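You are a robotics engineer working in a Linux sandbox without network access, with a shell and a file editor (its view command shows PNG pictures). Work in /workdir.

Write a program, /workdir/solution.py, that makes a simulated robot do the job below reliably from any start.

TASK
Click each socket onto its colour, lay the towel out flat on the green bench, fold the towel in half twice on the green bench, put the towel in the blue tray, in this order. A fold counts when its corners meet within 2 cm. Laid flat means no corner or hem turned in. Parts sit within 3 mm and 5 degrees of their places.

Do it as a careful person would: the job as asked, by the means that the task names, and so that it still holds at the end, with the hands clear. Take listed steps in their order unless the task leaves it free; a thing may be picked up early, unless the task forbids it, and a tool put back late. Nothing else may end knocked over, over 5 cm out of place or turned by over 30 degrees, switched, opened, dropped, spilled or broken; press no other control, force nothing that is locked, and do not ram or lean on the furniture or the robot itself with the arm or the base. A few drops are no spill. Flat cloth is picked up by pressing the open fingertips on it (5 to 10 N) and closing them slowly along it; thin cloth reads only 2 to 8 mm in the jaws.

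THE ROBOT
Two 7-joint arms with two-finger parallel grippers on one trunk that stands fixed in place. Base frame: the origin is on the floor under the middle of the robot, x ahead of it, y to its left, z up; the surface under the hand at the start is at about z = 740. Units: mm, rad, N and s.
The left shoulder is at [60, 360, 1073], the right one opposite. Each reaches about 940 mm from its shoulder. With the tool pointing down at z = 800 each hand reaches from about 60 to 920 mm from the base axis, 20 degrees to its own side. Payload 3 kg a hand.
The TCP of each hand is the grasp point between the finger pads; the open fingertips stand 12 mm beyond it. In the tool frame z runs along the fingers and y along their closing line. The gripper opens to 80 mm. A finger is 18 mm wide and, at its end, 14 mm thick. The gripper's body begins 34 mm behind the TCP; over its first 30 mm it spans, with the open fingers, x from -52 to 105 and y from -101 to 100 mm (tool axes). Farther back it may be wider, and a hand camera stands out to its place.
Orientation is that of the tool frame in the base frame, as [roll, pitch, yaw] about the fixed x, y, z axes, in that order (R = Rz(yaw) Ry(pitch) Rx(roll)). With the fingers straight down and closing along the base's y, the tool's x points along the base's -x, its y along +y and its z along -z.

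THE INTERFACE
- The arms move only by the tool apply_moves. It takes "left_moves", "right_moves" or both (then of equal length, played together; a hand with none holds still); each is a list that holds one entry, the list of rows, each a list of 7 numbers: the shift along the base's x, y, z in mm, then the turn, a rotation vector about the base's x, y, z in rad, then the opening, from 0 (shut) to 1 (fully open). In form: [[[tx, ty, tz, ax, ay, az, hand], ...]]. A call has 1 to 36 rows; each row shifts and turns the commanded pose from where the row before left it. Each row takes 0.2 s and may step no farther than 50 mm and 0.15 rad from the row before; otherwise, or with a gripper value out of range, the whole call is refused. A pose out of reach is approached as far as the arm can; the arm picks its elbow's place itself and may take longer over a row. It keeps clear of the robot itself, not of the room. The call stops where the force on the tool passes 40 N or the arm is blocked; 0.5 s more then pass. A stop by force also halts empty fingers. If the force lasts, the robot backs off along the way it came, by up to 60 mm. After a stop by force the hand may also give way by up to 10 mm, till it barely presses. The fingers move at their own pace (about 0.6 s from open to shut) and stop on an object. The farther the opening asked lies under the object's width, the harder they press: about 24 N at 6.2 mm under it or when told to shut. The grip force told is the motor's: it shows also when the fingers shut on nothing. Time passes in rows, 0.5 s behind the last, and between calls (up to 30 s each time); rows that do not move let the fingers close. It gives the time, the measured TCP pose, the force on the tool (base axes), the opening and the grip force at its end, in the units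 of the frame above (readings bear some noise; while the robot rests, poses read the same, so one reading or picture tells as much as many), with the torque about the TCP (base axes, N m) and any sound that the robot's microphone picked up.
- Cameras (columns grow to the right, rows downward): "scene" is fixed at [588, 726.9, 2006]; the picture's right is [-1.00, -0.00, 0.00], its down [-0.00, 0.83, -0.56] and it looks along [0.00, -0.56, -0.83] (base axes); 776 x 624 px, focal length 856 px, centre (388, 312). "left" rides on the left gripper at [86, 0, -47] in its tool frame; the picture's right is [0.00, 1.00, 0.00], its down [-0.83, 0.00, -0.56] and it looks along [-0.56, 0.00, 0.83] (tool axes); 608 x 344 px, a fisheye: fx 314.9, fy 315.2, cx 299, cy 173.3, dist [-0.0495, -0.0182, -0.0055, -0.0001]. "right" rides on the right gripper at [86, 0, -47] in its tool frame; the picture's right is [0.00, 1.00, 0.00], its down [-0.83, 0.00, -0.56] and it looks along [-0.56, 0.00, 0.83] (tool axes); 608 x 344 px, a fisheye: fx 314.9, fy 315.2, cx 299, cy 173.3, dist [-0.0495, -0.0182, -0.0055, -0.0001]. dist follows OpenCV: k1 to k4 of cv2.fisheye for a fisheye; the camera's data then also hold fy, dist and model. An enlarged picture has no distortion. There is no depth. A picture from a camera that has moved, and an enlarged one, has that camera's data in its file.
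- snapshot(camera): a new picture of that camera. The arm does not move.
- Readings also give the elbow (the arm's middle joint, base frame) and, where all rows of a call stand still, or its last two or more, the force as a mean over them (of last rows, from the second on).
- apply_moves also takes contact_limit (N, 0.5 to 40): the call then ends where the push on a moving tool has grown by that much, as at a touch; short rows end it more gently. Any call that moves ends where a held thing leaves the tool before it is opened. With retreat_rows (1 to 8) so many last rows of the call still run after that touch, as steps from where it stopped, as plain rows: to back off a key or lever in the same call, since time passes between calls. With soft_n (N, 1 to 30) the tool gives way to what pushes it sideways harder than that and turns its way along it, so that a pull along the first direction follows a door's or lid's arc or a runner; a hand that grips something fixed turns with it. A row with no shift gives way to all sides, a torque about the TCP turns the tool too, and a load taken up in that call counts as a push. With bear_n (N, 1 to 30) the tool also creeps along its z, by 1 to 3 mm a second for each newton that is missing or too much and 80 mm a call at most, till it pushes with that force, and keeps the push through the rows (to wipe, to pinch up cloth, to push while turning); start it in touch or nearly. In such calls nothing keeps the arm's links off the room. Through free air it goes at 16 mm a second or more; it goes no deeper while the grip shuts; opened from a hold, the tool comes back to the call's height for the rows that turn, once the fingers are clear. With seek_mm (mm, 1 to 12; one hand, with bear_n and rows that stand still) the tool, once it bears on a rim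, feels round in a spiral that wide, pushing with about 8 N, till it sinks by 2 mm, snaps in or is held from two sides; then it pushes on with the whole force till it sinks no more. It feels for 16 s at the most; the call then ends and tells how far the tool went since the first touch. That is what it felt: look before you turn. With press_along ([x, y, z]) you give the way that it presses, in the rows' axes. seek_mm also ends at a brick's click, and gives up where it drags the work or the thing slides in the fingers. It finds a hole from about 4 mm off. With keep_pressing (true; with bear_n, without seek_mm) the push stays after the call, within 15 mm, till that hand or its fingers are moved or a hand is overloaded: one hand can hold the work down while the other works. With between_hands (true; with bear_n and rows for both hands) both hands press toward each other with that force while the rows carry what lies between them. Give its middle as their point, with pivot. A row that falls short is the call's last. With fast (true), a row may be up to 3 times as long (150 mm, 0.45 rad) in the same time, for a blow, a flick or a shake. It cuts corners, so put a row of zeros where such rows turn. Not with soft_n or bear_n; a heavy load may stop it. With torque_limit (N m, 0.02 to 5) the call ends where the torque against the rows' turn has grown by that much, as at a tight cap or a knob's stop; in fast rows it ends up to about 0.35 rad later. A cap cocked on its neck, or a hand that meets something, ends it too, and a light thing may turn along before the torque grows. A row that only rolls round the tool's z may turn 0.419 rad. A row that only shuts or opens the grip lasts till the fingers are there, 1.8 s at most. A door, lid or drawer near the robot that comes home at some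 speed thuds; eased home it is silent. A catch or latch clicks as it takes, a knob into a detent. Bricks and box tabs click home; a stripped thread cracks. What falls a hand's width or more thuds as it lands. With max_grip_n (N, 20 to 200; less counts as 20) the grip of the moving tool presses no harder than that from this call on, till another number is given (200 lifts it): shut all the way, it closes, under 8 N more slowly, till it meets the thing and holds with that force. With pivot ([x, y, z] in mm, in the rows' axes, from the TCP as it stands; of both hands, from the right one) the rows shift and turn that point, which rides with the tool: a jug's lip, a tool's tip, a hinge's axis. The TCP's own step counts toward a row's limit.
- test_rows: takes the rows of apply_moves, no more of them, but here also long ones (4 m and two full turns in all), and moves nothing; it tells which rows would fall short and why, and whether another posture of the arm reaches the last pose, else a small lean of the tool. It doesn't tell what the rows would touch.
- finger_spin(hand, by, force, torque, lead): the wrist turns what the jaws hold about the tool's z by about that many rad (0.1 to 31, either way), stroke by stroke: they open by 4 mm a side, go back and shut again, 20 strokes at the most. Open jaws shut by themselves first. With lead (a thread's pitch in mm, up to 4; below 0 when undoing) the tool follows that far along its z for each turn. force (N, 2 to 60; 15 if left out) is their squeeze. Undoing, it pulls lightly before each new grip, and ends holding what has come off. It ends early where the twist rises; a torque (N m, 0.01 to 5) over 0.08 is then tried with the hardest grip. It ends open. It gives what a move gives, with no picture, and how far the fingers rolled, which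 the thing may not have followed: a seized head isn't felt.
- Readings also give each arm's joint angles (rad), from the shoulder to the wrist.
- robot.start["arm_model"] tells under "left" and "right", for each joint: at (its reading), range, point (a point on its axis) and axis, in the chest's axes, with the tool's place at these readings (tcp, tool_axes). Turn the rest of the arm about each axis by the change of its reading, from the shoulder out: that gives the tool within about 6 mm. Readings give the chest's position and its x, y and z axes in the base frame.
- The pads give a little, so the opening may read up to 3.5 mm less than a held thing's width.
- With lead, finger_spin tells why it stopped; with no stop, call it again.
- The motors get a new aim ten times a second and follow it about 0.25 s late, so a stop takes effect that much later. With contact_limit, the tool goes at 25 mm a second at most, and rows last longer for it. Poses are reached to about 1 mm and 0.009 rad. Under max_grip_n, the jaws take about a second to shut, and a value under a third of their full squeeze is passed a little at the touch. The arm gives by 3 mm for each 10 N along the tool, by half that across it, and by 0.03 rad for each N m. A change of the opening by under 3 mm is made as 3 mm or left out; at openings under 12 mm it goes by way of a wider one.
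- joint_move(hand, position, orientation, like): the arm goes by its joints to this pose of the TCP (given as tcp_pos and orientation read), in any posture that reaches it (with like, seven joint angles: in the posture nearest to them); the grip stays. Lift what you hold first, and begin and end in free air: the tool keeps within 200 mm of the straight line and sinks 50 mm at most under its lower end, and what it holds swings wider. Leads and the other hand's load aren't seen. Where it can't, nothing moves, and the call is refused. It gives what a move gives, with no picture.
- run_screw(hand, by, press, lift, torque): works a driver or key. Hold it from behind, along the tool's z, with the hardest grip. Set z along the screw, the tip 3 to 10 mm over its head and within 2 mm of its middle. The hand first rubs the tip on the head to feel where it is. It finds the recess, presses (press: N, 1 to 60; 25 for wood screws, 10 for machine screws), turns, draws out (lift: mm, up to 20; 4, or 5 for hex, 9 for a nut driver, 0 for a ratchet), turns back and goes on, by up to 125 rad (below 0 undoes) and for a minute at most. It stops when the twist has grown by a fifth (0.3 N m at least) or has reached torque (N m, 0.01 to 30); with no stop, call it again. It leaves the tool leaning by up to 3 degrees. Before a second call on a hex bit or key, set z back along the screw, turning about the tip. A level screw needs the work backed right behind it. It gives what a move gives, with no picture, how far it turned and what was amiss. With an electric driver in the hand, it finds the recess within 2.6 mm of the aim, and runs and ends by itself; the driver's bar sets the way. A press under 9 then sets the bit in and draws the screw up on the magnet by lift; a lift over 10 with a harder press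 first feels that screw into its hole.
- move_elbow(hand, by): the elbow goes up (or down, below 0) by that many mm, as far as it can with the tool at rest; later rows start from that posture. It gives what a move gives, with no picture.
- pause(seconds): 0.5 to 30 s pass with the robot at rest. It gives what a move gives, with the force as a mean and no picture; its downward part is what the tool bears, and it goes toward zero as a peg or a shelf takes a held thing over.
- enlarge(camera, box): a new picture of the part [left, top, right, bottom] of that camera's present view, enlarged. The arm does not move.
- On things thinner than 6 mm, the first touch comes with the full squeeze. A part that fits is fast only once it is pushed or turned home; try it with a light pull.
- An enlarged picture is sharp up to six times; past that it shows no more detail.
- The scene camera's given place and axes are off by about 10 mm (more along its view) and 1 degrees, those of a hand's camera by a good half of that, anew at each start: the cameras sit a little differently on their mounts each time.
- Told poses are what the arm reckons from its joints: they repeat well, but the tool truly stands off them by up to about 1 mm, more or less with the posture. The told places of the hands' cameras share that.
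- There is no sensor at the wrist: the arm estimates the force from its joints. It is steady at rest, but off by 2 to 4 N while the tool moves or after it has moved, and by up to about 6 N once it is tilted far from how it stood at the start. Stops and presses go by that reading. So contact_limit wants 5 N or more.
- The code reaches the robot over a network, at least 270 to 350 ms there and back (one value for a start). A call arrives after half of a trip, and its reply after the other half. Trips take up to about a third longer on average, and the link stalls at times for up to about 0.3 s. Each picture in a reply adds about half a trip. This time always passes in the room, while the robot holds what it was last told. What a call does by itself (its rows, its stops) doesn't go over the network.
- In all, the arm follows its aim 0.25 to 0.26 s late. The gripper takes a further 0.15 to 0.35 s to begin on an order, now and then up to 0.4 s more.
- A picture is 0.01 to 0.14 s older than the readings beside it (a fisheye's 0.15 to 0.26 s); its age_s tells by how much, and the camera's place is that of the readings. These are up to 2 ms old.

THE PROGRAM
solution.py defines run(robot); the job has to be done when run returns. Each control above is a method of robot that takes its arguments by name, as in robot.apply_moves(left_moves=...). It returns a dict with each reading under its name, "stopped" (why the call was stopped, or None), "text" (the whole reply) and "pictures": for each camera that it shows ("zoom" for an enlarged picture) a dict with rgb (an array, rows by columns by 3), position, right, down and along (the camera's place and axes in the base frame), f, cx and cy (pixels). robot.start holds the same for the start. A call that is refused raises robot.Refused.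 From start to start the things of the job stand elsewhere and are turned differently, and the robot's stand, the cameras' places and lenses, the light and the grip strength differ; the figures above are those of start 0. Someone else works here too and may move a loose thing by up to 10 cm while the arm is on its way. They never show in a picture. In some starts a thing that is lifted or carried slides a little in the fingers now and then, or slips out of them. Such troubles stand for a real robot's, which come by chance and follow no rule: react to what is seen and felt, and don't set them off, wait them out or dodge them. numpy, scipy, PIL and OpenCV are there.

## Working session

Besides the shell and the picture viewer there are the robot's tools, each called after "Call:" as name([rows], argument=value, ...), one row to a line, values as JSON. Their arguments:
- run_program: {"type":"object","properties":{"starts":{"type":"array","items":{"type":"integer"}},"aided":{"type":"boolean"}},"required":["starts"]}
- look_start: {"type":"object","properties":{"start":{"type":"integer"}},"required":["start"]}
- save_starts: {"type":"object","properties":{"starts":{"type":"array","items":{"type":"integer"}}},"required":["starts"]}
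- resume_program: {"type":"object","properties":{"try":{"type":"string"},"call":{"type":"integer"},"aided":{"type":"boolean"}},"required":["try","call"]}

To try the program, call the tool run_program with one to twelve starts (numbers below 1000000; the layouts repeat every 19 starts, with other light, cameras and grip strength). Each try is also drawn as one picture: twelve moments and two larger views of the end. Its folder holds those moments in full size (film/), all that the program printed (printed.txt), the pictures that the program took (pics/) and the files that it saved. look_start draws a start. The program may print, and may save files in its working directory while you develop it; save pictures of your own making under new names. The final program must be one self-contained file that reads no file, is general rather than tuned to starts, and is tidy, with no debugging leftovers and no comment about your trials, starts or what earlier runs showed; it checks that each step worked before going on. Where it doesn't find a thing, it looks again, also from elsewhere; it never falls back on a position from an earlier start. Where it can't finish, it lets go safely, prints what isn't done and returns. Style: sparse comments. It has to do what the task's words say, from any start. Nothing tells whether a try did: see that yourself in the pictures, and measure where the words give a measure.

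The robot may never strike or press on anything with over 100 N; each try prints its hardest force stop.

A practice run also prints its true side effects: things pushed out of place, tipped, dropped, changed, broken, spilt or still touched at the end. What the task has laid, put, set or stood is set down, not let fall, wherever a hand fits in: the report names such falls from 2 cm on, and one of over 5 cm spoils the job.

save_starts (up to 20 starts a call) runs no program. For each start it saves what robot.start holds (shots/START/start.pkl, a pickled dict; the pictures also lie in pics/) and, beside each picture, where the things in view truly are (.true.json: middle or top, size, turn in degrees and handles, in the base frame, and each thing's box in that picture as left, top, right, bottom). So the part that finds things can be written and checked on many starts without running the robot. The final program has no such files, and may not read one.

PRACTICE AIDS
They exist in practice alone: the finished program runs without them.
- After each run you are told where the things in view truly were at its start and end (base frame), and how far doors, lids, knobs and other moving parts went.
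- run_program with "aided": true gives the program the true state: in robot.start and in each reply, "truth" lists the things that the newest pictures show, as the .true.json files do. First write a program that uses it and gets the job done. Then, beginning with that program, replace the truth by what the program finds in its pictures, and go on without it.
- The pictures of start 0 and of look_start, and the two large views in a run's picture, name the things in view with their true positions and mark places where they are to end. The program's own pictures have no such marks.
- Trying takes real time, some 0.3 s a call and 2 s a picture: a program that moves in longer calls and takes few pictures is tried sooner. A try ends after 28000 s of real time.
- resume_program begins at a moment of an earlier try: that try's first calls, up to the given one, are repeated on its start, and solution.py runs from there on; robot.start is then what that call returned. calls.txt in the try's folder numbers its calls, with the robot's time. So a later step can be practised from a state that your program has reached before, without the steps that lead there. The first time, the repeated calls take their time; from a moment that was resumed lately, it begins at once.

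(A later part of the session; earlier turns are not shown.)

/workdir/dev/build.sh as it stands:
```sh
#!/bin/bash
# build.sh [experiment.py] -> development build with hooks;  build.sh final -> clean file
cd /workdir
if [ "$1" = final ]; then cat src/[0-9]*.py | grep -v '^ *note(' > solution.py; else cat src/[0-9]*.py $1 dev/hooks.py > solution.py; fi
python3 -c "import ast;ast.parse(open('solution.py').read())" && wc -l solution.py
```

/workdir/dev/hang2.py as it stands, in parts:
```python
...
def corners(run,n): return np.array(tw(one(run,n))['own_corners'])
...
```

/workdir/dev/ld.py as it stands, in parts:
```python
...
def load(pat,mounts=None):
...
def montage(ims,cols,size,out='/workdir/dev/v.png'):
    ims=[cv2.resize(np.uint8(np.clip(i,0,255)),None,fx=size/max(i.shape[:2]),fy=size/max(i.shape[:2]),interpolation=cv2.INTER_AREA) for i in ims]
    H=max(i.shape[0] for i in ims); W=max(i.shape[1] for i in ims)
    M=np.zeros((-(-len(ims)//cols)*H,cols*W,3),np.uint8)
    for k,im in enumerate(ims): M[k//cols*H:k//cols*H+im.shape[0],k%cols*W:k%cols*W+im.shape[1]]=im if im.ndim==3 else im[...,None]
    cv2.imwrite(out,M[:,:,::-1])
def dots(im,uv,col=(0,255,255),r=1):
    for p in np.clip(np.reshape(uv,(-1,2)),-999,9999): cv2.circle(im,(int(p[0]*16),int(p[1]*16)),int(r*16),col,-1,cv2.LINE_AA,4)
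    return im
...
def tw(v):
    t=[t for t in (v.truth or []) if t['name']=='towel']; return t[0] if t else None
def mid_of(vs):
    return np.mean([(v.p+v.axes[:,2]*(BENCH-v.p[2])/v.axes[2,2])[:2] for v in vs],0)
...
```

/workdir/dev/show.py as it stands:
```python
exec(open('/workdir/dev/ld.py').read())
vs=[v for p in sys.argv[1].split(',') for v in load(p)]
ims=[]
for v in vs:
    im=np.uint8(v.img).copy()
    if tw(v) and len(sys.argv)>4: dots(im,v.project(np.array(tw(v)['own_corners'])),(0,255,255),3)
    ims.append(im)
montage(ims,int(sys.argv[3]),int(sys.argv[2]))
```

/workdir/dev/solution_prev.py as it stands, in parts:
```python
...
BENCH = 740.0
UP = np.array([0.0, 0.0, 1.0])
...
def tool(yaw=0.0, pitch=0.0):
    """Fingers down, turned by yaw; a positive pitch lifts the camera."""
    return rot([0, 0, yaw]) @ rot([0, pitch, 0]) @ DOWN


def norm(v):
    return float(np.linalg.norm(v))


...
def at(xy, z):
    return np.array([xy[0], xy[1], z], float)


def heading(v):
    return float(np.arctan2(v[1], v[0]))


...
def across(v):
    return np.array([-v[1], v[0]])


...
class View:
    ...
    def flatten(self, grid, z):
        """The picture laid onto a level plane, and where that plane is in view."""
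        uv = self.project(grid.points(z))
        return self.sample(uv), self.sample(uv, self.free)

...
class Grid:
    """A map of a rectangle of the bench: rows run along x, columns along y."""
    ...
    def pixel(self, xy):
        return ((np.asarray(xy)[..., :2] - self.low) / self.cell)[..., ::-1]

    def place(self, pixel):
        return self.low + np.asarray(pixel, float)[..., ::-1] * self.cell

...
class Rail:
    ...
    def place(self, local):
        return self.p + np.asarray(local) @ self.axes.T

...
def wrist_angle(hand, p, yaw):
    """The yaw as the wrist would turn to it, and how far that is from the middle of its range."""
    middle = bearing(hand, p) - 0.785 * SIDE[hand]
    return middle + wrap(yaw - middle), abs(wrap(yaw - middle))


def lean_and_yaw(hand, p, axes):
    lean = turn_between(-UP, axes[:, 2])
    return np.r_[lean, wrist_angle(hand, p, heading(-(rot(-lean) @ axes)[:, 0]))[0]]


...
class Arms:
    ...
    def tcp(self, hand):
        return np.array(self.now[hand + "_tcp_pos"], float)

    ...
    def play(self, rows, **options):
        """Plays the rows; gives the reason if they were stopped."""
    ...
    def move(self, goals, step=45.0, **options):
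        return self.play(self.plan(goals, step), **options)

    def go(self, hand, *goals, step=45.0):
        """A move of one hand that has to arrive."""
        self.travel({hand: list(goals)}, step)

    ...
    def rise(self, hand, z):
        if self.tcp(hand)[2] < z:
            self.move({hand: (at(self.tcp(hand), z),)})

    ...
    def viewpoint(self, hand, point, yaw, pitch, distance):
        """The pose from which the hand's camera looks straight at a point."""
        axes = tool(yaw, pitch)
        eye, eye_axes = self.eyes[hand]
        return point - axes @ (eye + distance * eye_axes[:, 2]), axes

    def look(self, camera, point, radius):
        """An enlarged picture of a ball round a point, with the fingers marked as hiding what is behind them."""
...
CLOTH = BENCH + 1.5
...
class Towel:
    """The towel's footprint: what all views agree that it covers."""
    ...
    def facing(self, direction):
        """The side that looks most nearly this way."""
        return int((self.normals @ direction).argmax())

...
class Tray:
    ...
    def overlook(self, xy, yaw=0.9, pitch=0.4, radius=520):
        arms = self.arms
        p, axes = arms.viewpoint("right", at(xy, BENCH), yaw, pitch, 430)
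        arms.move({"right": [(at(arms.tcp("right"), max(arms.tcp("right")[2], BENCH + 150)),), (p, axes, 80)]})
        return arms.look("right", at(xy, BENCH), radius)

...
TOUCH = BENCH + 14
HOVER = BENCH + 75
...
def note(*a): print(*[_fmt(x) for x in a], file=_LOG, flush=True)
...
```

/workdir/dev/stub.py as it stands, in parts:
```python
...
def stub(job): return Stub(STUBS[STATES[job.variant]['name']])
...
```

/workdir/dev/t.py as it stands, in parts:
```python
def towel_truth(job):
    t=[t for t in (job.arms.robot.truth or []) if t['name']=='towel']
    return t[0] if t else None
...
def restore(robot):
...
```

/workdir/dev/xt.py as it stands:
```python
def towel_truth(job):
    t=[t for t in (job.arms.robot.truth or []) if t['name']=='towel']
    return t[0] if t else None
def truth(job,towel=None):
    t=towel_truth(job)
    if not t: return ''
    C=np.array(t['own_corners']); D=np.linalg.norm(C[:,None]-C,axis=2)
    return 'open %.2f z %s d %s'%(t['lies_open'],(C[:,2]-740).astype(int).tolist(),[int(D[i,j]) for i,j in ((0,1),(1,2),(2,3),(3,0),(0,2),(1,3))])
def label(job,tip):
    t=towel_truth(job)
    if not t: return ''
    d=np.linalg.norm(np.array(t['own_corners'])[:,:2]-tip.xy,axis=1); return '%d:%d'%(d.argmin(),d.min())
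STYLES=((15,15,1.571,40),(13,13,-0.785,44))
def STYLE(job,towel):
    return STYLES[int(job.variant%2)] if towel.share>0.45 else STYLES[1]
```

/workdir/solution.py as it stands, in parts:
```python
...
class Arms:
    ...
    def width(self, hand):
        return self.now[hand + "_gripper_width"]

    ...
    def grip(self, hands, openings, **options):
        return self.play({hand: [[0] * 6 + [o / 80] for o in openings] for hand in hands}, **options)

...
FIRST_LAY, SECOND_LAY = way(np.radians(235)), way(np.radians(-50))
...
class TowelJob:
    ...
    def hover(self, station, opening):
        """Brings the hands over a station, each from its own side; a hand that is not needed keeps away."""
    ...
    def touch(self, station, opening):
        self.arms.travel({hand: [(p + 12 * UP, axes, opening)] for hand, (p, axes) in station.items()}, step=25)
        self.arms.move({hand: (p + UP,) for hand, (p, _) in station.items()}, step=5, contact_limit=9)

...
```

```bash
cd /workdir; cat > dev/crop.py <<'E'
exec(open('/workdir/dev/ld.py').read())
ims=[]
for p in sys.argv[1].split(','):
    v=load(p)[0]; m=np.array(tw(v)['centre'][:2]) if 'centre' in tw(v) else mid_of([v])
    g=Grid(m-150,m+150,0.6); rgb,_=v.flatten(g,CLOTH+6); im=np.uint8(np.clip(rgb,0,255)).copy()
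    if len(sys.argv)>4: dots(im,g.pixel(np.array(tw(v)['own_corners'])[:,:2]),(0,255,255),2)
    ims.append(im)
montage(ims,int(sys.argv[3]),int(sys.argv[2]))
E
python3 dev/crop.py '068_start409/v095*,068_start429/v086*,068_start436/v064*,068_start420/v053*,068_start431/v068*,068_start409/v096*,068_start429/v087*,068_start436/v065*,068_start420/v054*,068_start431/v069*' 390 5
```

```text
(no output)
```

View /workdir/dev/v.png

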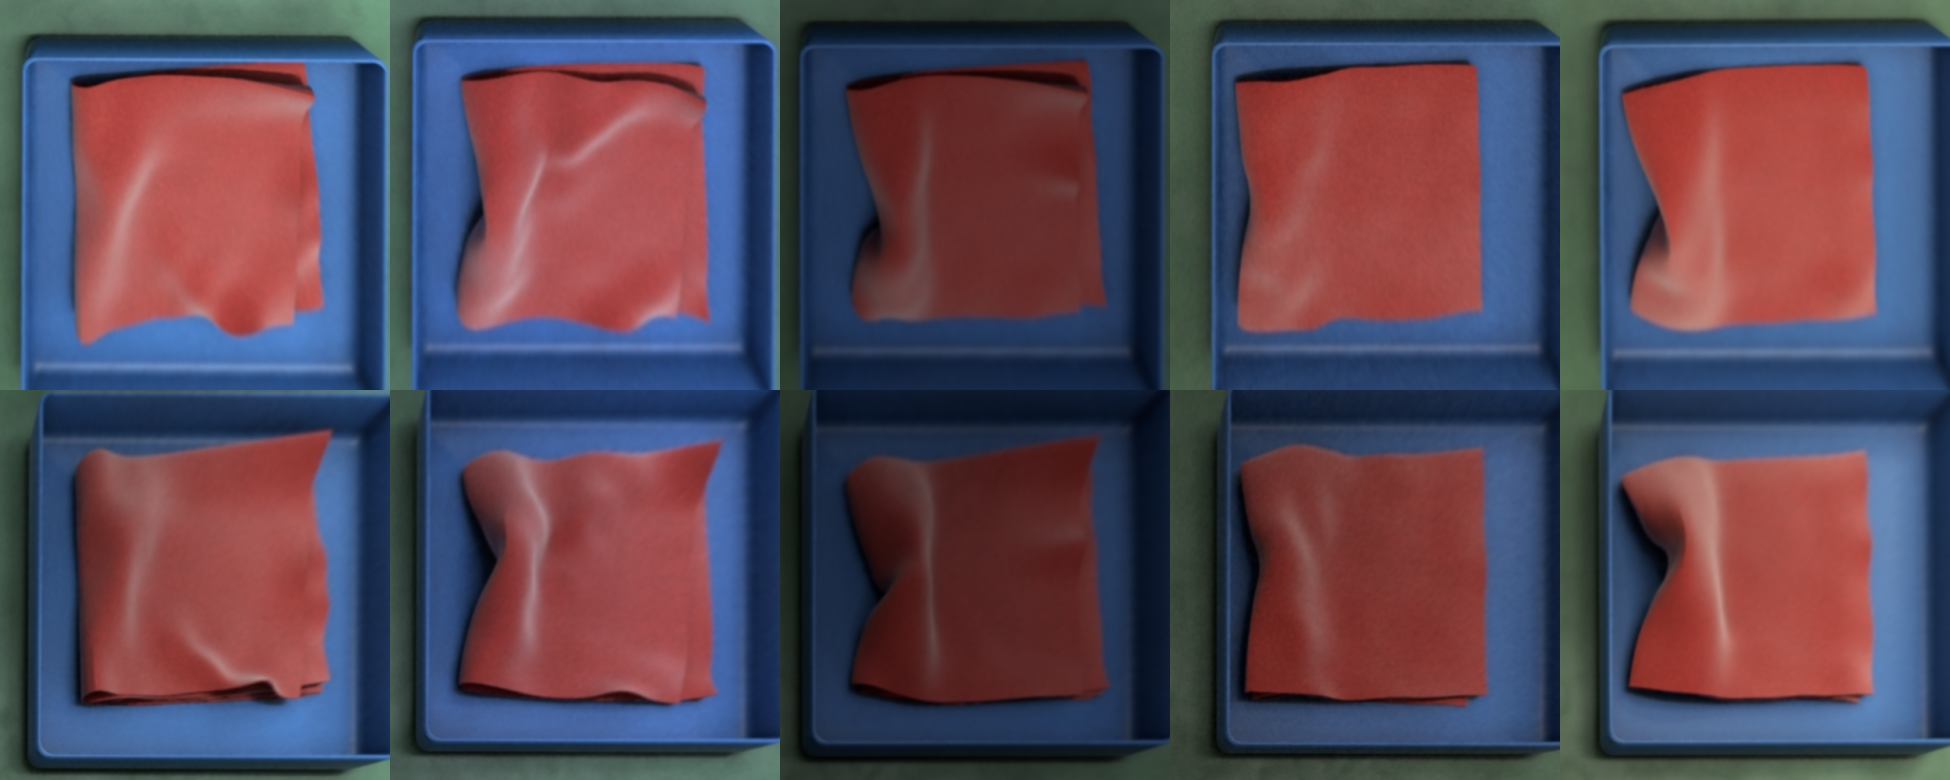

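```bash
cd /workdir; cat > dev/x30.py <<'E'
HARD_CAP=2000
ORDER=[1,2,3,0]
def uv(job,tag,out):
    C=np.array(towel_truth(job)['own_corners'])[ORDER]; D=np.linalg.norm(C[:,None]-C,axis=2); Q=C[:,:2]-job.tray.place.middle
    note(tag,'u',(Q@-out).round().astype(int).tolist(),'v',(Q@across(out)).round().astype(int).tolist(),'z',(C[:,2]-740).astype(int).tolist(),'max %d'%D.max())
def pat(job,packet,k,P):
    arms=job.arms; back,side=packet.normals[(k+2)%4],packet.normals[(k+1)%4]; W=P['W']
    xy=packet.corners[(k+1)%4]-P['in']*side+P['from']*back
    poses=[(at(xy,TOUCH+9),tool(heading(back)+t)) for t in (0,np.pi)]
    p,axes=min(poses,key=lambda q:wrist_angle('right',q[0],lean_and_yaw('right',*q)[3])[1])
    arms.go('right',(at(arms.tcp('right'),BENCH+80),),(at(xy,HOVER),axes,W),(p+25*UP,))
    arms.move({'right':(at(xy,TOUCH+P['z']),)},step=7)
    if P.get('pull'): arms.play({'right':[[*P['pull']/4*back,0,0,0,0,W/80]]*4})
    arms.rise('right',BENCH+80)
def side_look(job,packet,k):
    arms=job.arms; side=packet.normals[(k+1)%4]
    p,axes=arms.viewpoint('right',at(packet.middle+60*side,750),heading(side),-0.35,260)
    arms.move({'right':[(at(arms.tcp('right'),BENCH+150),),(p,axes,80)]}); arms.look('right',at(packet.middle+60*side,750),130)
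def run(robot):
    arms,job=restore(robot); note('VARIANT',PS); place=job.tray.place
    packet = Towel([job.tray.overlook(place.middle, yaw, -0.2, 240) for yaw in (0.3, 2.4)], place.middle, z=CLOTH + 5)
    k=packet.facing([0,-1]); uv(job,'BEFORE',packet.normals[k])
    for P in PS:
        pat(job,packet,k,P); arms.look('scene',at(packet.corners[(k+2)%4],745),100); uv(job,'AFTER',packet.normals[k])
    job.tray.overlook(place.middle, 0.3, -0.2, 200)
E
cat > dev/p.py <<'E'
PS=[{'W':16,'in':25,'from':f,'z':7} for f in (12,32,52,72)]+[{'W':16,'in':25,'from':20,'z':12,'pull':30}]
E
cat dev/xt.py dev/st408.py dev/p.py dev/x30.py > dev/t.py; dev/build.sh dev/t.py
```

```text
2157 solution.py
```

Call:
resume_program(try="058_start408", call=181, aided=true)

```text
start 408: the program ran to its end; ended at 454 s after 30 calls; force stops 0; side effects: towel tray was pushed out of place; picture: runs/073_start408/film.png
truly, at the start (base frame, mm): socket rail middle [515.0, 162.0, 763.0], turned -90.0 degrees; banded socket middle [601.0, 255.0, 768.0], turned -66.0 degrees; banded socket middle [554.0, 277.0, 768.0], turned -36.0 degrees; banded socket middle [400.0, 320.0, 756.0], turned -65.0 degrees; banded socket middle [564.0, 229.0, 768.0], turned 78.0 degrees; banded socket middle [351.0, 224.0, 768.0], turned -71.0 degrees; banded socket middle [345.0, 343.0, 752.0], turned 11.0 degrees; banded socket middle [349.0, 269.0, 768.0], turned -40.0 degrees; banded socket middle [439.0, 229.0, 768.0], turned 147.0 degrees; towel middle [526.0, -78.0, 761.0], its own corners [[551.0, -105.0, 741.0], [603.0, -1.0, 745.0], [491.0, -9.0, 741.0], [490.0, -201.0, 741.0]], 22% lying open; green bench top [720.0, -110.0, 740.0], turned -90.0 degrees; towel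 tray top [498.0, -428.0, 744.0], turned -95.0 degrees; socket board middle [515.0, 220.0, 746.0], turned -90.0 degrees; blue tray middle [498.0, -428.0, 755.0], turned -95.0 degrees
truly, at the end (base frame, mm): socket rail middle [515.0, 162.0, 763.0], turned -90.0 degrees; banded socket middle [601.0, 255.0, 768.0], turned -66.0 degrees; banded socket middle [554.0, 277.0, 768.0], turned -36.0 degrees; banded socket middle [400.0, 320.0, 756.0], turned -65.0 degrees; banded socket middle [564.0, 229.0, 768.0], turned 78.0 degrees; banded socket middle [351.0, 224.0, 768.0], turned -71.0 degrees; banded socket middle [345.0, 343.0, 752.0], turned 11.0 degrees; banded socket middle [349.0, 269.0, 768.0], turned -40.0 degrees; banded socket middle [439.0, 229.0, 768.0], turned 147.0 degrees; towel middle [563.0, -508.0, 748.0], its own corners [[656.0, -419.0, 745.0], [657.0, -439.0, 749.0], [653.0, -419.0, 751.0], [653.0, -419.0, 747.0]], 27% lying open; green bench top [720.0, -110.0, 740.0], turned -90.0 degrees; towel tray top [560.0, -519.0, 744.0], turned -90.0 degrees; blue tray middle [560.0, -519.0, 755.0], turned -90.0 degrees
```

```bash
cd /workdir; cat runs/073*/log.txt | cut -c1-160; python3 dev/crop.py '073_start408/v001*,073_start408/v002*,073_start408/v008*' 600 3
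```

```text
RESUMED 050_start408:127 412.00
VARIANT ({'W': 16, 'in': 25, 'from': 12, 'z': 7} {'W': 16, 'in': 25, 'from': 32, 'z': 7} {'W': 16, 'in': 25, 'from': 52, 'z': 7} {'W': 16, 'in': 25, 'from': 72,
  #1 t=415 2  (r [355.5,-583.8,1011.2] (2 1 -1) 79.80 0)  
  #2 v001_overlook right
  #3 t=420 19  (r [718.7,-663.6,1011.7] (-1 -1 0) 79.80 0)  
  #4 v002_overlook right
BEFORE u (89 108 108 108) v (93 89 88 91) z (9 11 7 5) max 19
  #5 t=424 14  (r [625.5,-584.4,787.5] (1 1 -2) 16.10 0)  
  #6 t=426 4  (r [625.5,-584.8,763.6] (1 2 2) 15.70 0)  
  #7 t=427 2  (r [624.0,-585.4,817.4] (0 1 -3) 16.10 0)  
  #8 v003_run scene
AFTER u (83 103 103 103) v (95 90 90 93) z (9 11 7 5) max 20
  #9 t=429 3  (r [626.0,-565.4,788.1] (1 0 -1) 16.10 0)  
  #10 t=431 4  (r [625.4,-565.3,761.5] (1 1 3) 16.10 0)  
  #11 t=432 2  (r [624.7,-565.4,818.7] (2 1 -3) 16.10 0)  
  #12 v004_run scene
AFTER u (83 103 103 103) v (95 90 90 93) z (9 11 7 5) max 20
  #13 t=434 3  (r [625.6,-545.0,788.7] (2 0 -2) 16.10 0)  
  #14 t=436 4  (r [625.6,-545.6,761.9] (0 1 2) 16.10 0)  
  #15 t=437 2  (r [625.1,-546.1,819.0] (2 0 -4) 16.10 0)  
  #16 v005_run scene
AFTER u (83 103 103 103) v (95 90 90 93) z (9 11 7 5) max 20
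  #17 t=439 3  (r [626.0,-524.5,788.2] (0 0 -2) 16.10 0)  
  #18 t=441 4  (r [625.9,-525.8,762.1] (0 0 0) 16.10 0)  
  #19 t=443 2  (r [625.5,-525.3,819.2] (1 1 -1) 16.10 0)  
  #20 v006_run scene
AFTER u (83 103 103 103) v (95 90 90 93) z (9 11 7 5) max 20
  #21 t=445 4  (r [624.4,-577.7,787.5] (0 0 -2) 16.10 0)  
  #22 t=446 4  (r [625.3,-577.6,766.1] (1 2 0) 16.10 0)  
  #23 t=448 4  (r [625.4,-547.3,765.8] (1 0 -1) 16.10 0)  
  #24 t=449 2  (r [625.3,-547.6,820.7] (1 0 -2) 16.10 0)  
  #25 v007_run scene
AFTER u (83 103 103 103) v (95 90 90 93) z (9 11 7 5) max 20
  #26 t=453 13  (r [356.3,-583.3,1010.7] (2 0 -2) 80.10 0)  
  #27 v008_overlook right
real time 56.97
```

View /workdir/dev/v.png

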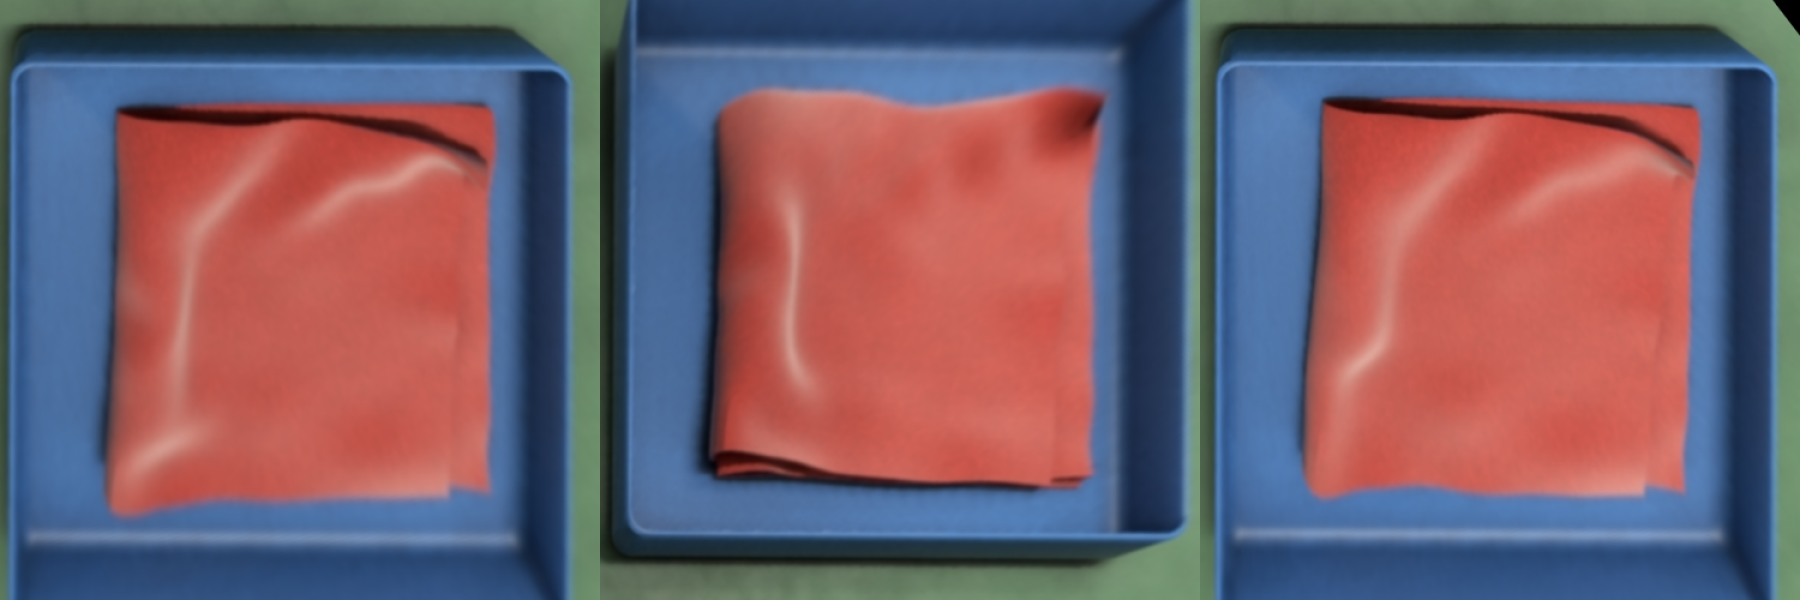

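```bash
cd /workdir; python3 dev/crop.py '068_start409/v085*,068_start429/v082*,068_start436/v060*,068_start420/v049*,068_start431/v064*,068_start409/v084*,068_start429/v081*,068_start436/v059*,068_start420/v048*,068_start431/v063*' 390 5
```

```text
(no output)
```

View /workdir/dev/v.png

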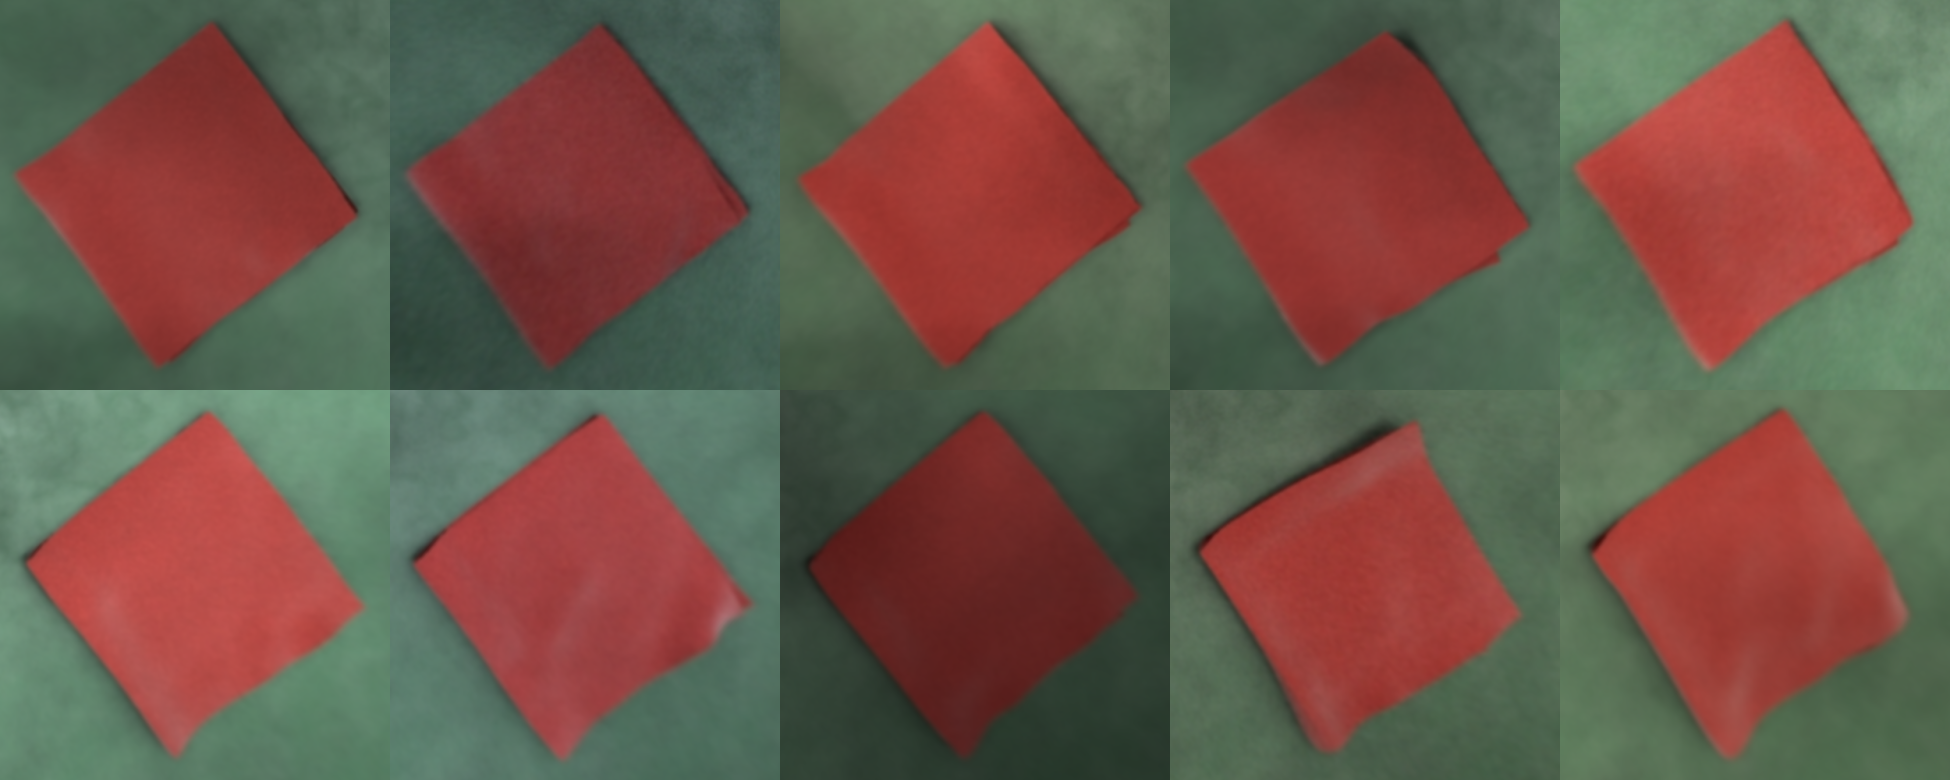

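```bash
cd /workdir; for r in runs/0{3,4,5}[0-9]_*; do n=$(ls -d ${r%%_*}_* | wc -l); if [ $n = 1 ]; then echo "$r: $(grep -a "RESUMED\|VARIANT\|BENCH\|TRAY" $r/log.txt | cut -c1-170 | tr '\n' '|')"; fi; done; cat dev/x21.py dev/x22.py dev/x25.py | cut -c1-220 | head -110
```

```text
runs/030_start13:     arms.travel({h: [(at(arms.tcp(h), max(arms.tcp(h)[2], BENCH + 70)),), (at(p, BENCH + 70), axes, opening), (at(p, TOUCH + 10),)] for h, (p, axes) in poses.items()})|
runs/031_start13:     arms.travel({h: [(at(arms.tcp(h), max(arms.tcp(h)[2], BENCH + 70)),), (at(p, BENCH + 70), axes, opening), (at(p, TOUCH + 10),)] for h, (p, axes) in poses.items()})|
runs/032_start13: 
runs/035_start4: 
runs/036_start4: 
runs/038_start7: 
runs/039_start7: 
runs/040_start7: 
runs/041_start2: 
runs/045_start2: RESUMED 042_start2:89 206.90|IN TRAY 0.25 open 0.26 z [8, 20, 5, 6] d [12, 17, 7, 2, 6, 14] [192.7,186.4,182.5,186.4] [9.9,2.7,1.5,3.2] [0.75,1.27,3.8,0.56] -19.00|
runs/046_start18: RESUMED 042_start18:103 232.80|IN TRAY 0.26 open 0.27 z [26, 34, 13, 19] d [12, 38, 26, 13, 29, 25] [183.4,186.5,190.5,194.8] [3.0,9.5,4.9,9.2] [1.47,3.17,2.29,2.01] 11.76|
runs/048_start18: RESUMED 042_start18:109 242.40|VARIANT {'kind': 'roll', 'S': 19, 'E': 11, 'roll': 0.25}|
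runs/049_start18: RESUMED 042_start18:135 313.40|VARIANT {'W': 66, 'N': 8, 'tilt': 0.04, 'go': 1}|IN TRAY 0.23 open 0.23 z [7, 8, 9, 5] d [5, 3, 5, 4, 7, 3] [170.5,181.6,169.8,187.9] [2.6,1.1,5.5,3.1] [1.03,0.48,1.0,0.87] -11.52|
runs/051_start408: RESUMED 050_start408:127 298.00|VARIANT {'kind': 'hard', 'E': 10, 'roll': 0.08, 'W': 76, 'M': 12}|
runs/052_start408: RESUMED 050_start408:127 298.00|VARIANT {'kind': 'first', 'E': 5, 'roll': 0.2, 'W': 60, 'V': 60, 'h': 70, 'in': 12, 'tilt': 0.0}|
runs/053_start408: RESUMED 050_start408:127 298.00|VARIANT {'kind': 'first', 'E': 7, 'roll': 0.2, 'W': 52, 'V': 52, 'h': 45, 'in': 8, 'tilt': 0.0, 'lay': 1}|
runs/054_start408: RESUMED 050_start408:127 298.00|VARIANT {'kind': 'first', 'E': 6, 'roll': 0.2, 'W': 60, 'V': 68, 'h': 62, 'tilt': 0, 'see': 0, 'lay': 1, 'in': 10}|
runs/055_start408: RESUMED 050_start408:127 298.00|VARIANT {'W': 56, 'tents': [(50, 6, 0), (70, 12, 0), (70, 12, 0.25), (90, 18, 0.25), (110, 26, 0.25), (110, 26, 0.45), (130, 36, 0.45), (150, 46, 0.45)]}|
runs/056_start408: RESUMED 050_start408:127 298.00|VARIANT {'W': 56, 'L': 14, 'V': 76, 'h': 68, 'i': 11, 't': 0.05, 'z': 6, 'lay': 1}|
runs/058_start408: RESUMED 050_start408:127 298.00|VARIANT {'strip': 1, 'W': 56, 'lift': [(0, 12), (40, 20)], 'path': ((-260, 25), (-170, 60), (-70, 60), (20, 40), (44, 14))} /workdir/runs/058_start408|BENCH u (-7 1 -1 -10) v (5 1 -1 3) z (5 5 1 1) max 12|TRAY u (-19 0 0 0) v (4 0 0 2) z (9 11 7 5) max 19|
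runs/059_start408: RESUMED 050_start408:127 370.80|VARIANT {'order': [1, 2, 3, 0], 'corner': 1, 'W': 60, 'lift': [(0, 12), (30, 25)], 'path': ((-230, 50), (-130, 60), (0, 60), (70, 40), (105, 14))} /workdir/runs/059_start|BENCH u (-7 1 -1 -10) v (5 1 -1 3) z (5 5 1 1) max 12|
def edge_pose(strip, side, u, pitch):
    """the fingertip's lower edge lies u inside the side"""
    out=strip.normals[side%4]; axes=tool(heading(-out),pitch)
    e=axes@[9*np.sign(-pitch),0,12.5]
    return at(strip.on_side(side)-u*out,BENCH+1.5)-e, axes
CLOSE=[52,*np.arange(52,0,-8),0,0,0]
def f2(job,strip,P):
    arms=job.arms; spine=strip.facing(FIRST_LAY); out=strip.normals[(spine+2)%4]; kind=P['kind']
    station={"left": job.on_hem("left", strip, spine + 2, 8, 0.25), "right": job.on_hem("right", strip, spine, 10, 0.06)}
    course = edge_course(np.array([job.near_edge - 38, job.middle[1] + 137]), SECOND_LAY)
    stations = job.fold_stations(station, strip.normals[(spine + 1) % 4], course)
    hem=at(strip.on_side(spine+2),743)
    def see():
        if P.get('see',1): arms.look('left',hem,45)
    hinge=at(across(out),0)
    if kind=='hard':
        W=P['W']; station['left']=edge_pose(strip,spine+2,P['E'],-P['roll']); station['right']=job.on_hem("right", strip, spine, 10, P.get('rroll',0.31-P['roll']))
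        note('apart',arms_apart(station))
        job.hover(station,W); job.touch(station,W); arms.grip(HANDS,[W,W,W,*np.arange(W,0,-P.get('dw',8)),0,0,0],bear_n=P['M']); job.tighten(HANDS); see()
    if kind=='first':
        station['left']=edge_pose(strip,spine+2,P['E'],-P['roll'])
        job.hover({'left':(station['left'][0]+at(30*out,0),station['left'][1]),'right':station['right']},52)
        job.touch({'right':station['right']},P['W']); job.pinch({'right':station['right']},P['W'],double=['right'])
        p,axes=arms.pose('right'); h=P['h']
        arms.move({'right':(p+at(P['in']*out,h),rot(-P['tilt']*hinge)@axes)},step=15); arms.look('left',at(strip.middle,745),150)
        if P.get('stop'): return
        arms.go('left',(at(station['left'][0],HOVER),)); job.touch({'left':station['left']},P['V']); job.pinch({'left':station['left']},P['V'],tries=1); see()
    note('pinched both',[arms.width(h) for h in HANDS])
    now={h:arms.pose(h) for h in HANDS}; now={h:(at(p,station[h][0][2]),station[h][1]) for h,(p,a) in now.items()}
    try: stations = job.fold_stations(station, strip.normals[(spine + 1) % 4], course)
    except Trouble: note('old stations')
    job.carry(*stations[:1]); arms.look("scene", at(strip.middle, 830), 200); note("hangs", [arms.width(hand) for hand in HANDS], truth(job))
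    C=np.array(towel_truth(job)['own_corners'])
    if P.get('lay',0) and np.linalg.norm(C[:,None]-C,axis=2).max()<75:
        job.carry(*stations[1:9]); job.carry(*stations[9:], step=20); job.release(HANDS, SECOND_LAY)
        arms.look('scene',at(job.middle,745),200); note('PACKET',truth(job)); C=np.array(towel_truth(job)['own_corners'])[:,:2]; C-=C.mean(0); note('u',C@-SECOND_LAY,'v',C@across(SECOND_LAY))
def run(robot):
    arms,job=restore(robot); note('VARIANT',P)
    f2(job,stub(job),P)
def tow(job,packet,P):
    arms,tray=job.arms,job.tray
    k = packet.facing(SECOND_LAY); out = packet.normals[k]; W=P['W']; kind=P.get('kind','scoop')
    base=packet.on_side(k)+P.get('along',0)*across(out)
    if kind=='scoop':
        station = {"right": (at(base - (W/2-P.get('o',5)) * out, TOUCH), rot(at(P['tilt'] * across(out), 0)) @ tool(heading(out) + np.pi / 2))}
        job.hover(station,W); job.touch(station,W)
        gaps = np.r_[[W] * 3, np.arange(W - 4, 8, -4), [0] * 4]
        creep = np.r_[0, 0, -np.diff(np.maximum(gaps, 6))[:-1]] / 2*P.get('creep',1)
        arms.play({"right": [[*-c * out, 0, 0, 0, 0, gap / 80] for c, gap in zip(creep, gaps)]}, bear_n=P['N'])
        job.tighten(['right']); turn=np.pi/2
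    else:
        turn=np.pi; station={'right':(at(base-P['inside']*out,TOUCH),tool(heading(out)+turn,-P['tilt']))}
        job.hover(station,W); job.pinch(station,W,tries=1)
    arms.look('right',at(base-20*out,745),60); arms.look('scene',at(packet.middle,745),160); note("spine", arms.width("right"),truth(job))
    C=np.array(towel_truth(job)['own_corners']); note('u',((C[:,:2]-packet.on_side(k))@-out),'v',(C[:,:2]-packet.on_side(k))@across(out))
    if not P.get('go'): return
    into = min(np.r_[tray.place.axes.T, -tray.place.axes.T], key=lambda axis: axis[1])
    p = arms.tcp("right")
    tail, stations = p[:2] - 100 * out, []
    for q in [p + 12 * UP] + [at(tray.place.middle + along * into, TOUCH + height)
                              for along, height in P.get('path',((-260, 25), (-170, 60), (-60, 60), (40, 40), (66, 14)))]:
        for r in np.linspace(p, q, int(norm(q - p) / 20) + 2)[1:]:
            tail = r[:2] + 100 * unit(tail - r[:2])
            stations.append({"right": (r, tool(heading(r[:2] - tail) + turn))})
        p = q
    job.carry(*stations[:-8]); arms.look('scene',at(arms.tcp('right'),760),220)
    job.carry(*stations[-8:])
    arms.grip(["right"], [30])
    arms.rise("right", BENCH + 120)
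    job.check_in_tray()
def run(robot):
    arms,job=restore(robot); note('VARIANT',P)
    tow(job,stub(job),P)
HARD_CAP=1560; CAP=1300
class TimeUp(Exception): pass
_spread=TowelJob.spread
def _spread2(self,*a):
    if self.arms.now['clock']>CAP: raise TimeUp
    return _spread(self,*a)
TowelJob.spread=_spread2
_check=TowelJob.check_in_tray
def near_views(job,xy):
    arms=job.arms
    for yaw in (3.0,-1.7):
        p,axes=arms.viewpoint('right',at(xy,CLOTH+7),yaw,-0.1,160)
        arms.move({'right':[(at(arms.tcp('right'),BENCH+130),),(at(p,BENCH+130),axes,80),(p,)]}); arms.look('right',at(xy,CLOTH+7),55)
    arms.rise('right',BENCH+150)
def _check2(self):
    try: _check(self)
    finally:
        C=np.array(towel_truth(self)['own_corners'])
        if np.ptp(C,axis=0).max()<70: near_views(self,C.mean(0)[:2])
TowelJob.check_in_tray=_check2
def run(robot):
    global TENT,SCOOP
    k=int(round(robot.start['left_tcp_pos'][0]*10))
    TENT,SCOOP=(60,68)[k&1],(56,66)[k>>1&1]; note('VARIANT',TENT,SCOOP)
    arms=Arms(robot); sj=SocketJob(arms)
    try: sj.run(); note('SOCKETS done',arms.now['clock'])
    except Trouble as e: note('SOCKETS FAILED',e); sj.use(sj.main_hand)
    job=TowelJob(arms,sj.rail,sj.board)
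    try: job.run()
    except Trouble as e: note('FAILED',e)
    except TimeUp: note('TIME UP'); return
    job.return_tray(); arms.park(*HANDS); arms.look('scene',at(job.tray.place.middle,BENCH),250); note('END',truth(job))
```

```bash
cd /workdir; grep -n "370\.[0-9] s" runs/058_start408/calls.txt; grep -a "^STUBS" runs/066_start408/solution.py | tail -1 | cut -c1-30;  grep -a "^STUBS" runs/066_start408/solution.py | tail -1 | rev | cut -c1-420 | rev
python3 - <<'E'
L=open('/workdir/runs/066_start408/solution.py').read().split('\n')
i=[n for n,l in enumerate(L) if l.startswith('STATES=')][0]
j=[n for n,l in enumerate(L) if l.startswith('P=dict')][0]
open('/workdir/dev/st408.py','w').write('\n'.join(L[i:j])+'\n')
E
cat > dev/x31.py <<'E'
HARD_CAP=2000
ORDER=[1,2,3,0]
def uv(job,tag,out,point):
    v=job.arms.look('scene',point,170)
    C=np.array(towel_truth(job)['own_corners'])[ORDER]; D=np.linalg.norm(C[:,None]-C,axis=2); Q=C[:,:2]-C[1:3,:2].mean(0)
    note(tag,v.name,'u',(Q@-out).round().astype(int).tolist(),'v',(Q@across(out)).round().astype(int).tolist(),'z',(C[:,2]-740).astype(int).tolist(),'max %d'%D.max(),'w',job.arms.width('right'))
def run(robot):
    arms,job=restore(robot); note('VARIANT',P); packet=stub(job); k=packet.facing(SECOND_LAY); out=packet.normals[k]; place=job.tray.place
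    mid=at(packet.middle,750); uv(job,'BENCH',out,mid)
    W=P['W']; xy=packet.middle+P['u']*out+P['v']*across(out)
    yaw=heading(out)+P['turn']
    station={'right':(at(xy,TOUCH+6),tool(yaw))}
    job.hover(station,W); job.touch(station,W)
    arms.grip(['right'],[W,W,W,*np.arange(W,P['to'],-6),P['to'],P['to']],bear_n=P['N']); uv(job,'PINCHED',out,mid); arms.look('right',arms.tcp('right'),110)
    p=arms.tcp('right'); arms.move({'right':(p+P['lift']*UP,)},step=15); uv(job,'LIFTED',out,mid); arms.look('left',arms.tcp('right'),150)
    if P.get('tray'):
        into = min(np.r_[place.axes.T, -place.axes.T], key=lambda axis: axis[1]); out=into
        p=at(place.middle+P['u']*out+P['v']*across(out),p[2]+4); mid=at(place.middle,750)
        arms.move({'right':(p+P['lift']*UP,tool(heading(out)+P['turn']))},step=25); uv(job,'OVER',out,mid)
    arms.move({'right':(p+3*UP,)},step=10); uv(job,'DOWN',out,mid)
    arms.grip(['right'],[P['to']]*3+[*np.arange(P['to'],W,6),W,W],bear_n=P['N']); uv(job,'OPENED',out,mid)
    arms.rise('right',BENCH+120); job.tray.overlook(mid[:2],0.3,-0.2,200); uv(job,'END',out,mid)
E
cat > dev/p.py <<'E'
P=dict(W=78,u=0,v=0,turn=np.pi/2,to=22,N=6,lift=85,tray=1)
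E
cat dev/xt.py dev/st408.py dev/p.py dev/x31.py > dev/t.py; dev/build.sh dev/t.py
```

```text
154:154 370.8 s apply_moves
STUBS={k: {'outline': [[418.2,
2164 solution.pybash: rev: command not found
bash: rev: command not found
```

Call:
resume_program(try="058_start408", call=154, aided=true)

```text
start 408: the program ran to its end; ended at 407 s after 23 calls; force stops 1, the hardest at 40 N; side effects: towel tray was pushed out of place; picture: runs/074_start408/film.png
truly, at the start (base frame, mm): socket rail middle [515.0, 162.0, 763.0], turned -90.0 degrees; banded socket middle [601.0, 255.0, 768.0], turned -66.0 degrees; banded socket middle [554.0, 277.0, 768.0], turned -36.0 degrees; banded socket middle [400.0, 320.0, 756.0], turned -65.0 degrees; banded socket middle [564.0, 229.0, 768.0], turned 78.0 degrees; banded socket middle [351.0, 224.0, 768.0], turned -71.0 degrees; banded socket middle [345.0, 343.0, 752.0], turned 11.0 degrees; banded socket middle [349.0, 269.0, 768.0], turned -40.0 degrees; banded socket middle [439.0, 229.0, 768.0], turned 147.0 degrees; towel middle [526.0, -78.0, 761.0], its own corners [[551.0, -105.0, 741.0], [603.0, -1.0, 745.0], [491.0, -9.0, 741.0], [490.0, -201.0, 741.0]], 22% lying open; green bench top [720.0, -110.0, 740.0], turned -90.0 degrees; towel tray top [498.0, -428.0, 744.0], turned -95.0 degrees; socket board middle [515.0, 220.0, 746.0], turned -90.0 degrees; blue tray middle [498.0, -428.0, 755.0], turned -95.0 degrees
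truly, at the end (base frame, mm): socket rail middle [515.0, 162.0, 763.0], turned -90.0 degrees; banded socket middle [601.0, 255.0, 768.0], turned -66.0 degrees; banded socket middle [554.0, 277.0, 768.0], turned -36.0 degrees; banded socket middle [400.0, 320.0, 756.0], turned -65.0 degrees; banded socket middle [564.0, 229.0, 768.0], turned 78.0 degrees; banded socket middle [351.0, 224.0, 768.0], turned -71.0 degrees; banded socket middle [345.0, 343.0, 752.0], turned 11.0 degrees; banded socket middle [349.0, 269.0, 768.0], turned -40.0 degrees; banded socket middle [439.0, 229.0, 768.0], turned 147.0 degrees; towel middle [547.0, -105.0, 746.0], its own corners [[583.0, 11.0, 741.0], [584.0, -4.0, 746.0], [574.0, 16.0, 746.0], [574.0, 15.0, 741.0]], 25% lying open; green bench top [720.0, -110.0, 740.0], turned -90.0 degrees; towel tray top [560.0, -519.0, 744.0], turned -90.0 degrees; blue tray middle [560.0, -519.0, 755.0], turned -90.0 degrees
```

```bash
cd /workdir; cat runs/074*/log.txt | cut -c1-160; python3 dev/show.py '074_start408/v00[2-9]*,074_start408/v01*' 480 4
```

```text
RESUMED 050_start408:127 370.80
VARIANT {'W': 78, 'u': 0, 'v': 0, 'turn': 1.5707963267948966, 'to': 22, 'N': 6, 'lift': 85, 'tray': 1}
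  #1 v001_uv scene
BENCH v001_uv u (-6 1 -1 -10) v (6 0 0 5) z (5 5 1 1) max 12 w 79.40
  #2 t=378 21  (l [398.5,559.9,1069.4] (0 1 -2) 80.10 0) (r [542.7,-103.6,815.2] (1 0 -2) 79.40 0)  
  #3 t=380 2  (r [542.8,-103.5,772.0] (1 1 0) 79.40 0)  
  #4 t=381 3 {'contact_limit': 9} (r [542.3,-103.5,761.5] (1 2 0) 79.40 0)  
  #5 t=386 15 {'bear_n': 6} (r [544.0,-103.7,756.2] (1 0 6) 21.00 2)  
  #6 v002_uv scene
PINCHED v002_uv u (-16 0 0 -8) v (1 0 0 6) z (6 6 1 1) max 16 w 21.00
  #7 v003_run right
  #8 t=390 6  (r [542.5,-104.4,838.1] (2 1 -2) 23.10 0)  
  #9 v004_uv scene
LIFTED v004_uv u (-22 0 0 -8) v (-1 0 0 6) z (6 6 1 1) max 22 w 23.10
  #10 v005_run left
  #11 t=395 17  (r [559.3,-518.1,845.1] (0 1 0) 23.10 0)  
  #12 v006_uv scene
OVER v006_uv u (-20 0 0 -4) v (10 0 0 9) z (6 6 1 1) max 22 w 23.10
  #13 t=398 9  (r [559.9,-520.2,762.7] (1 0 -1) 23.10 0)  
  #14 v007_uv scene
DOWN v007_uv u (-20 0 0 -4) v (10 0 0 9) z (6 6 1 1) max 22 w 23.10
  #15 t=401 15 {'bear_n': 6} (r [560.4,-520.5,756.2] (0 1 0) 40.20 0) stopped in row 8 (right hand): the force on the tool passed its limit at 40 N (the reading
  #16 v008_uv scene
OPENED v008_uv u (-20 0 0 -4) v (10 0 0 9) z (6 6 1 1) max 22 w 40.20
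  #17 t=403 3  (r [560.3,-520.3,859.7] (1 2 -3) 78.00 0)   | stops so far: 1, the hardest at 40 N
  #18 t=406 7  (r [355.4,-582.0,1011.5] (1 -1 -2) 78.00 0)   | stops so far: 1, the hardest at 40 N
  #19 v009_overlook right
  #20 v010_uv scene
END v010_uv u (-20 0 0 -4) v (10 0 0 9) z (6 6 1 1) max 22 w 78.00
real time 59.62
```

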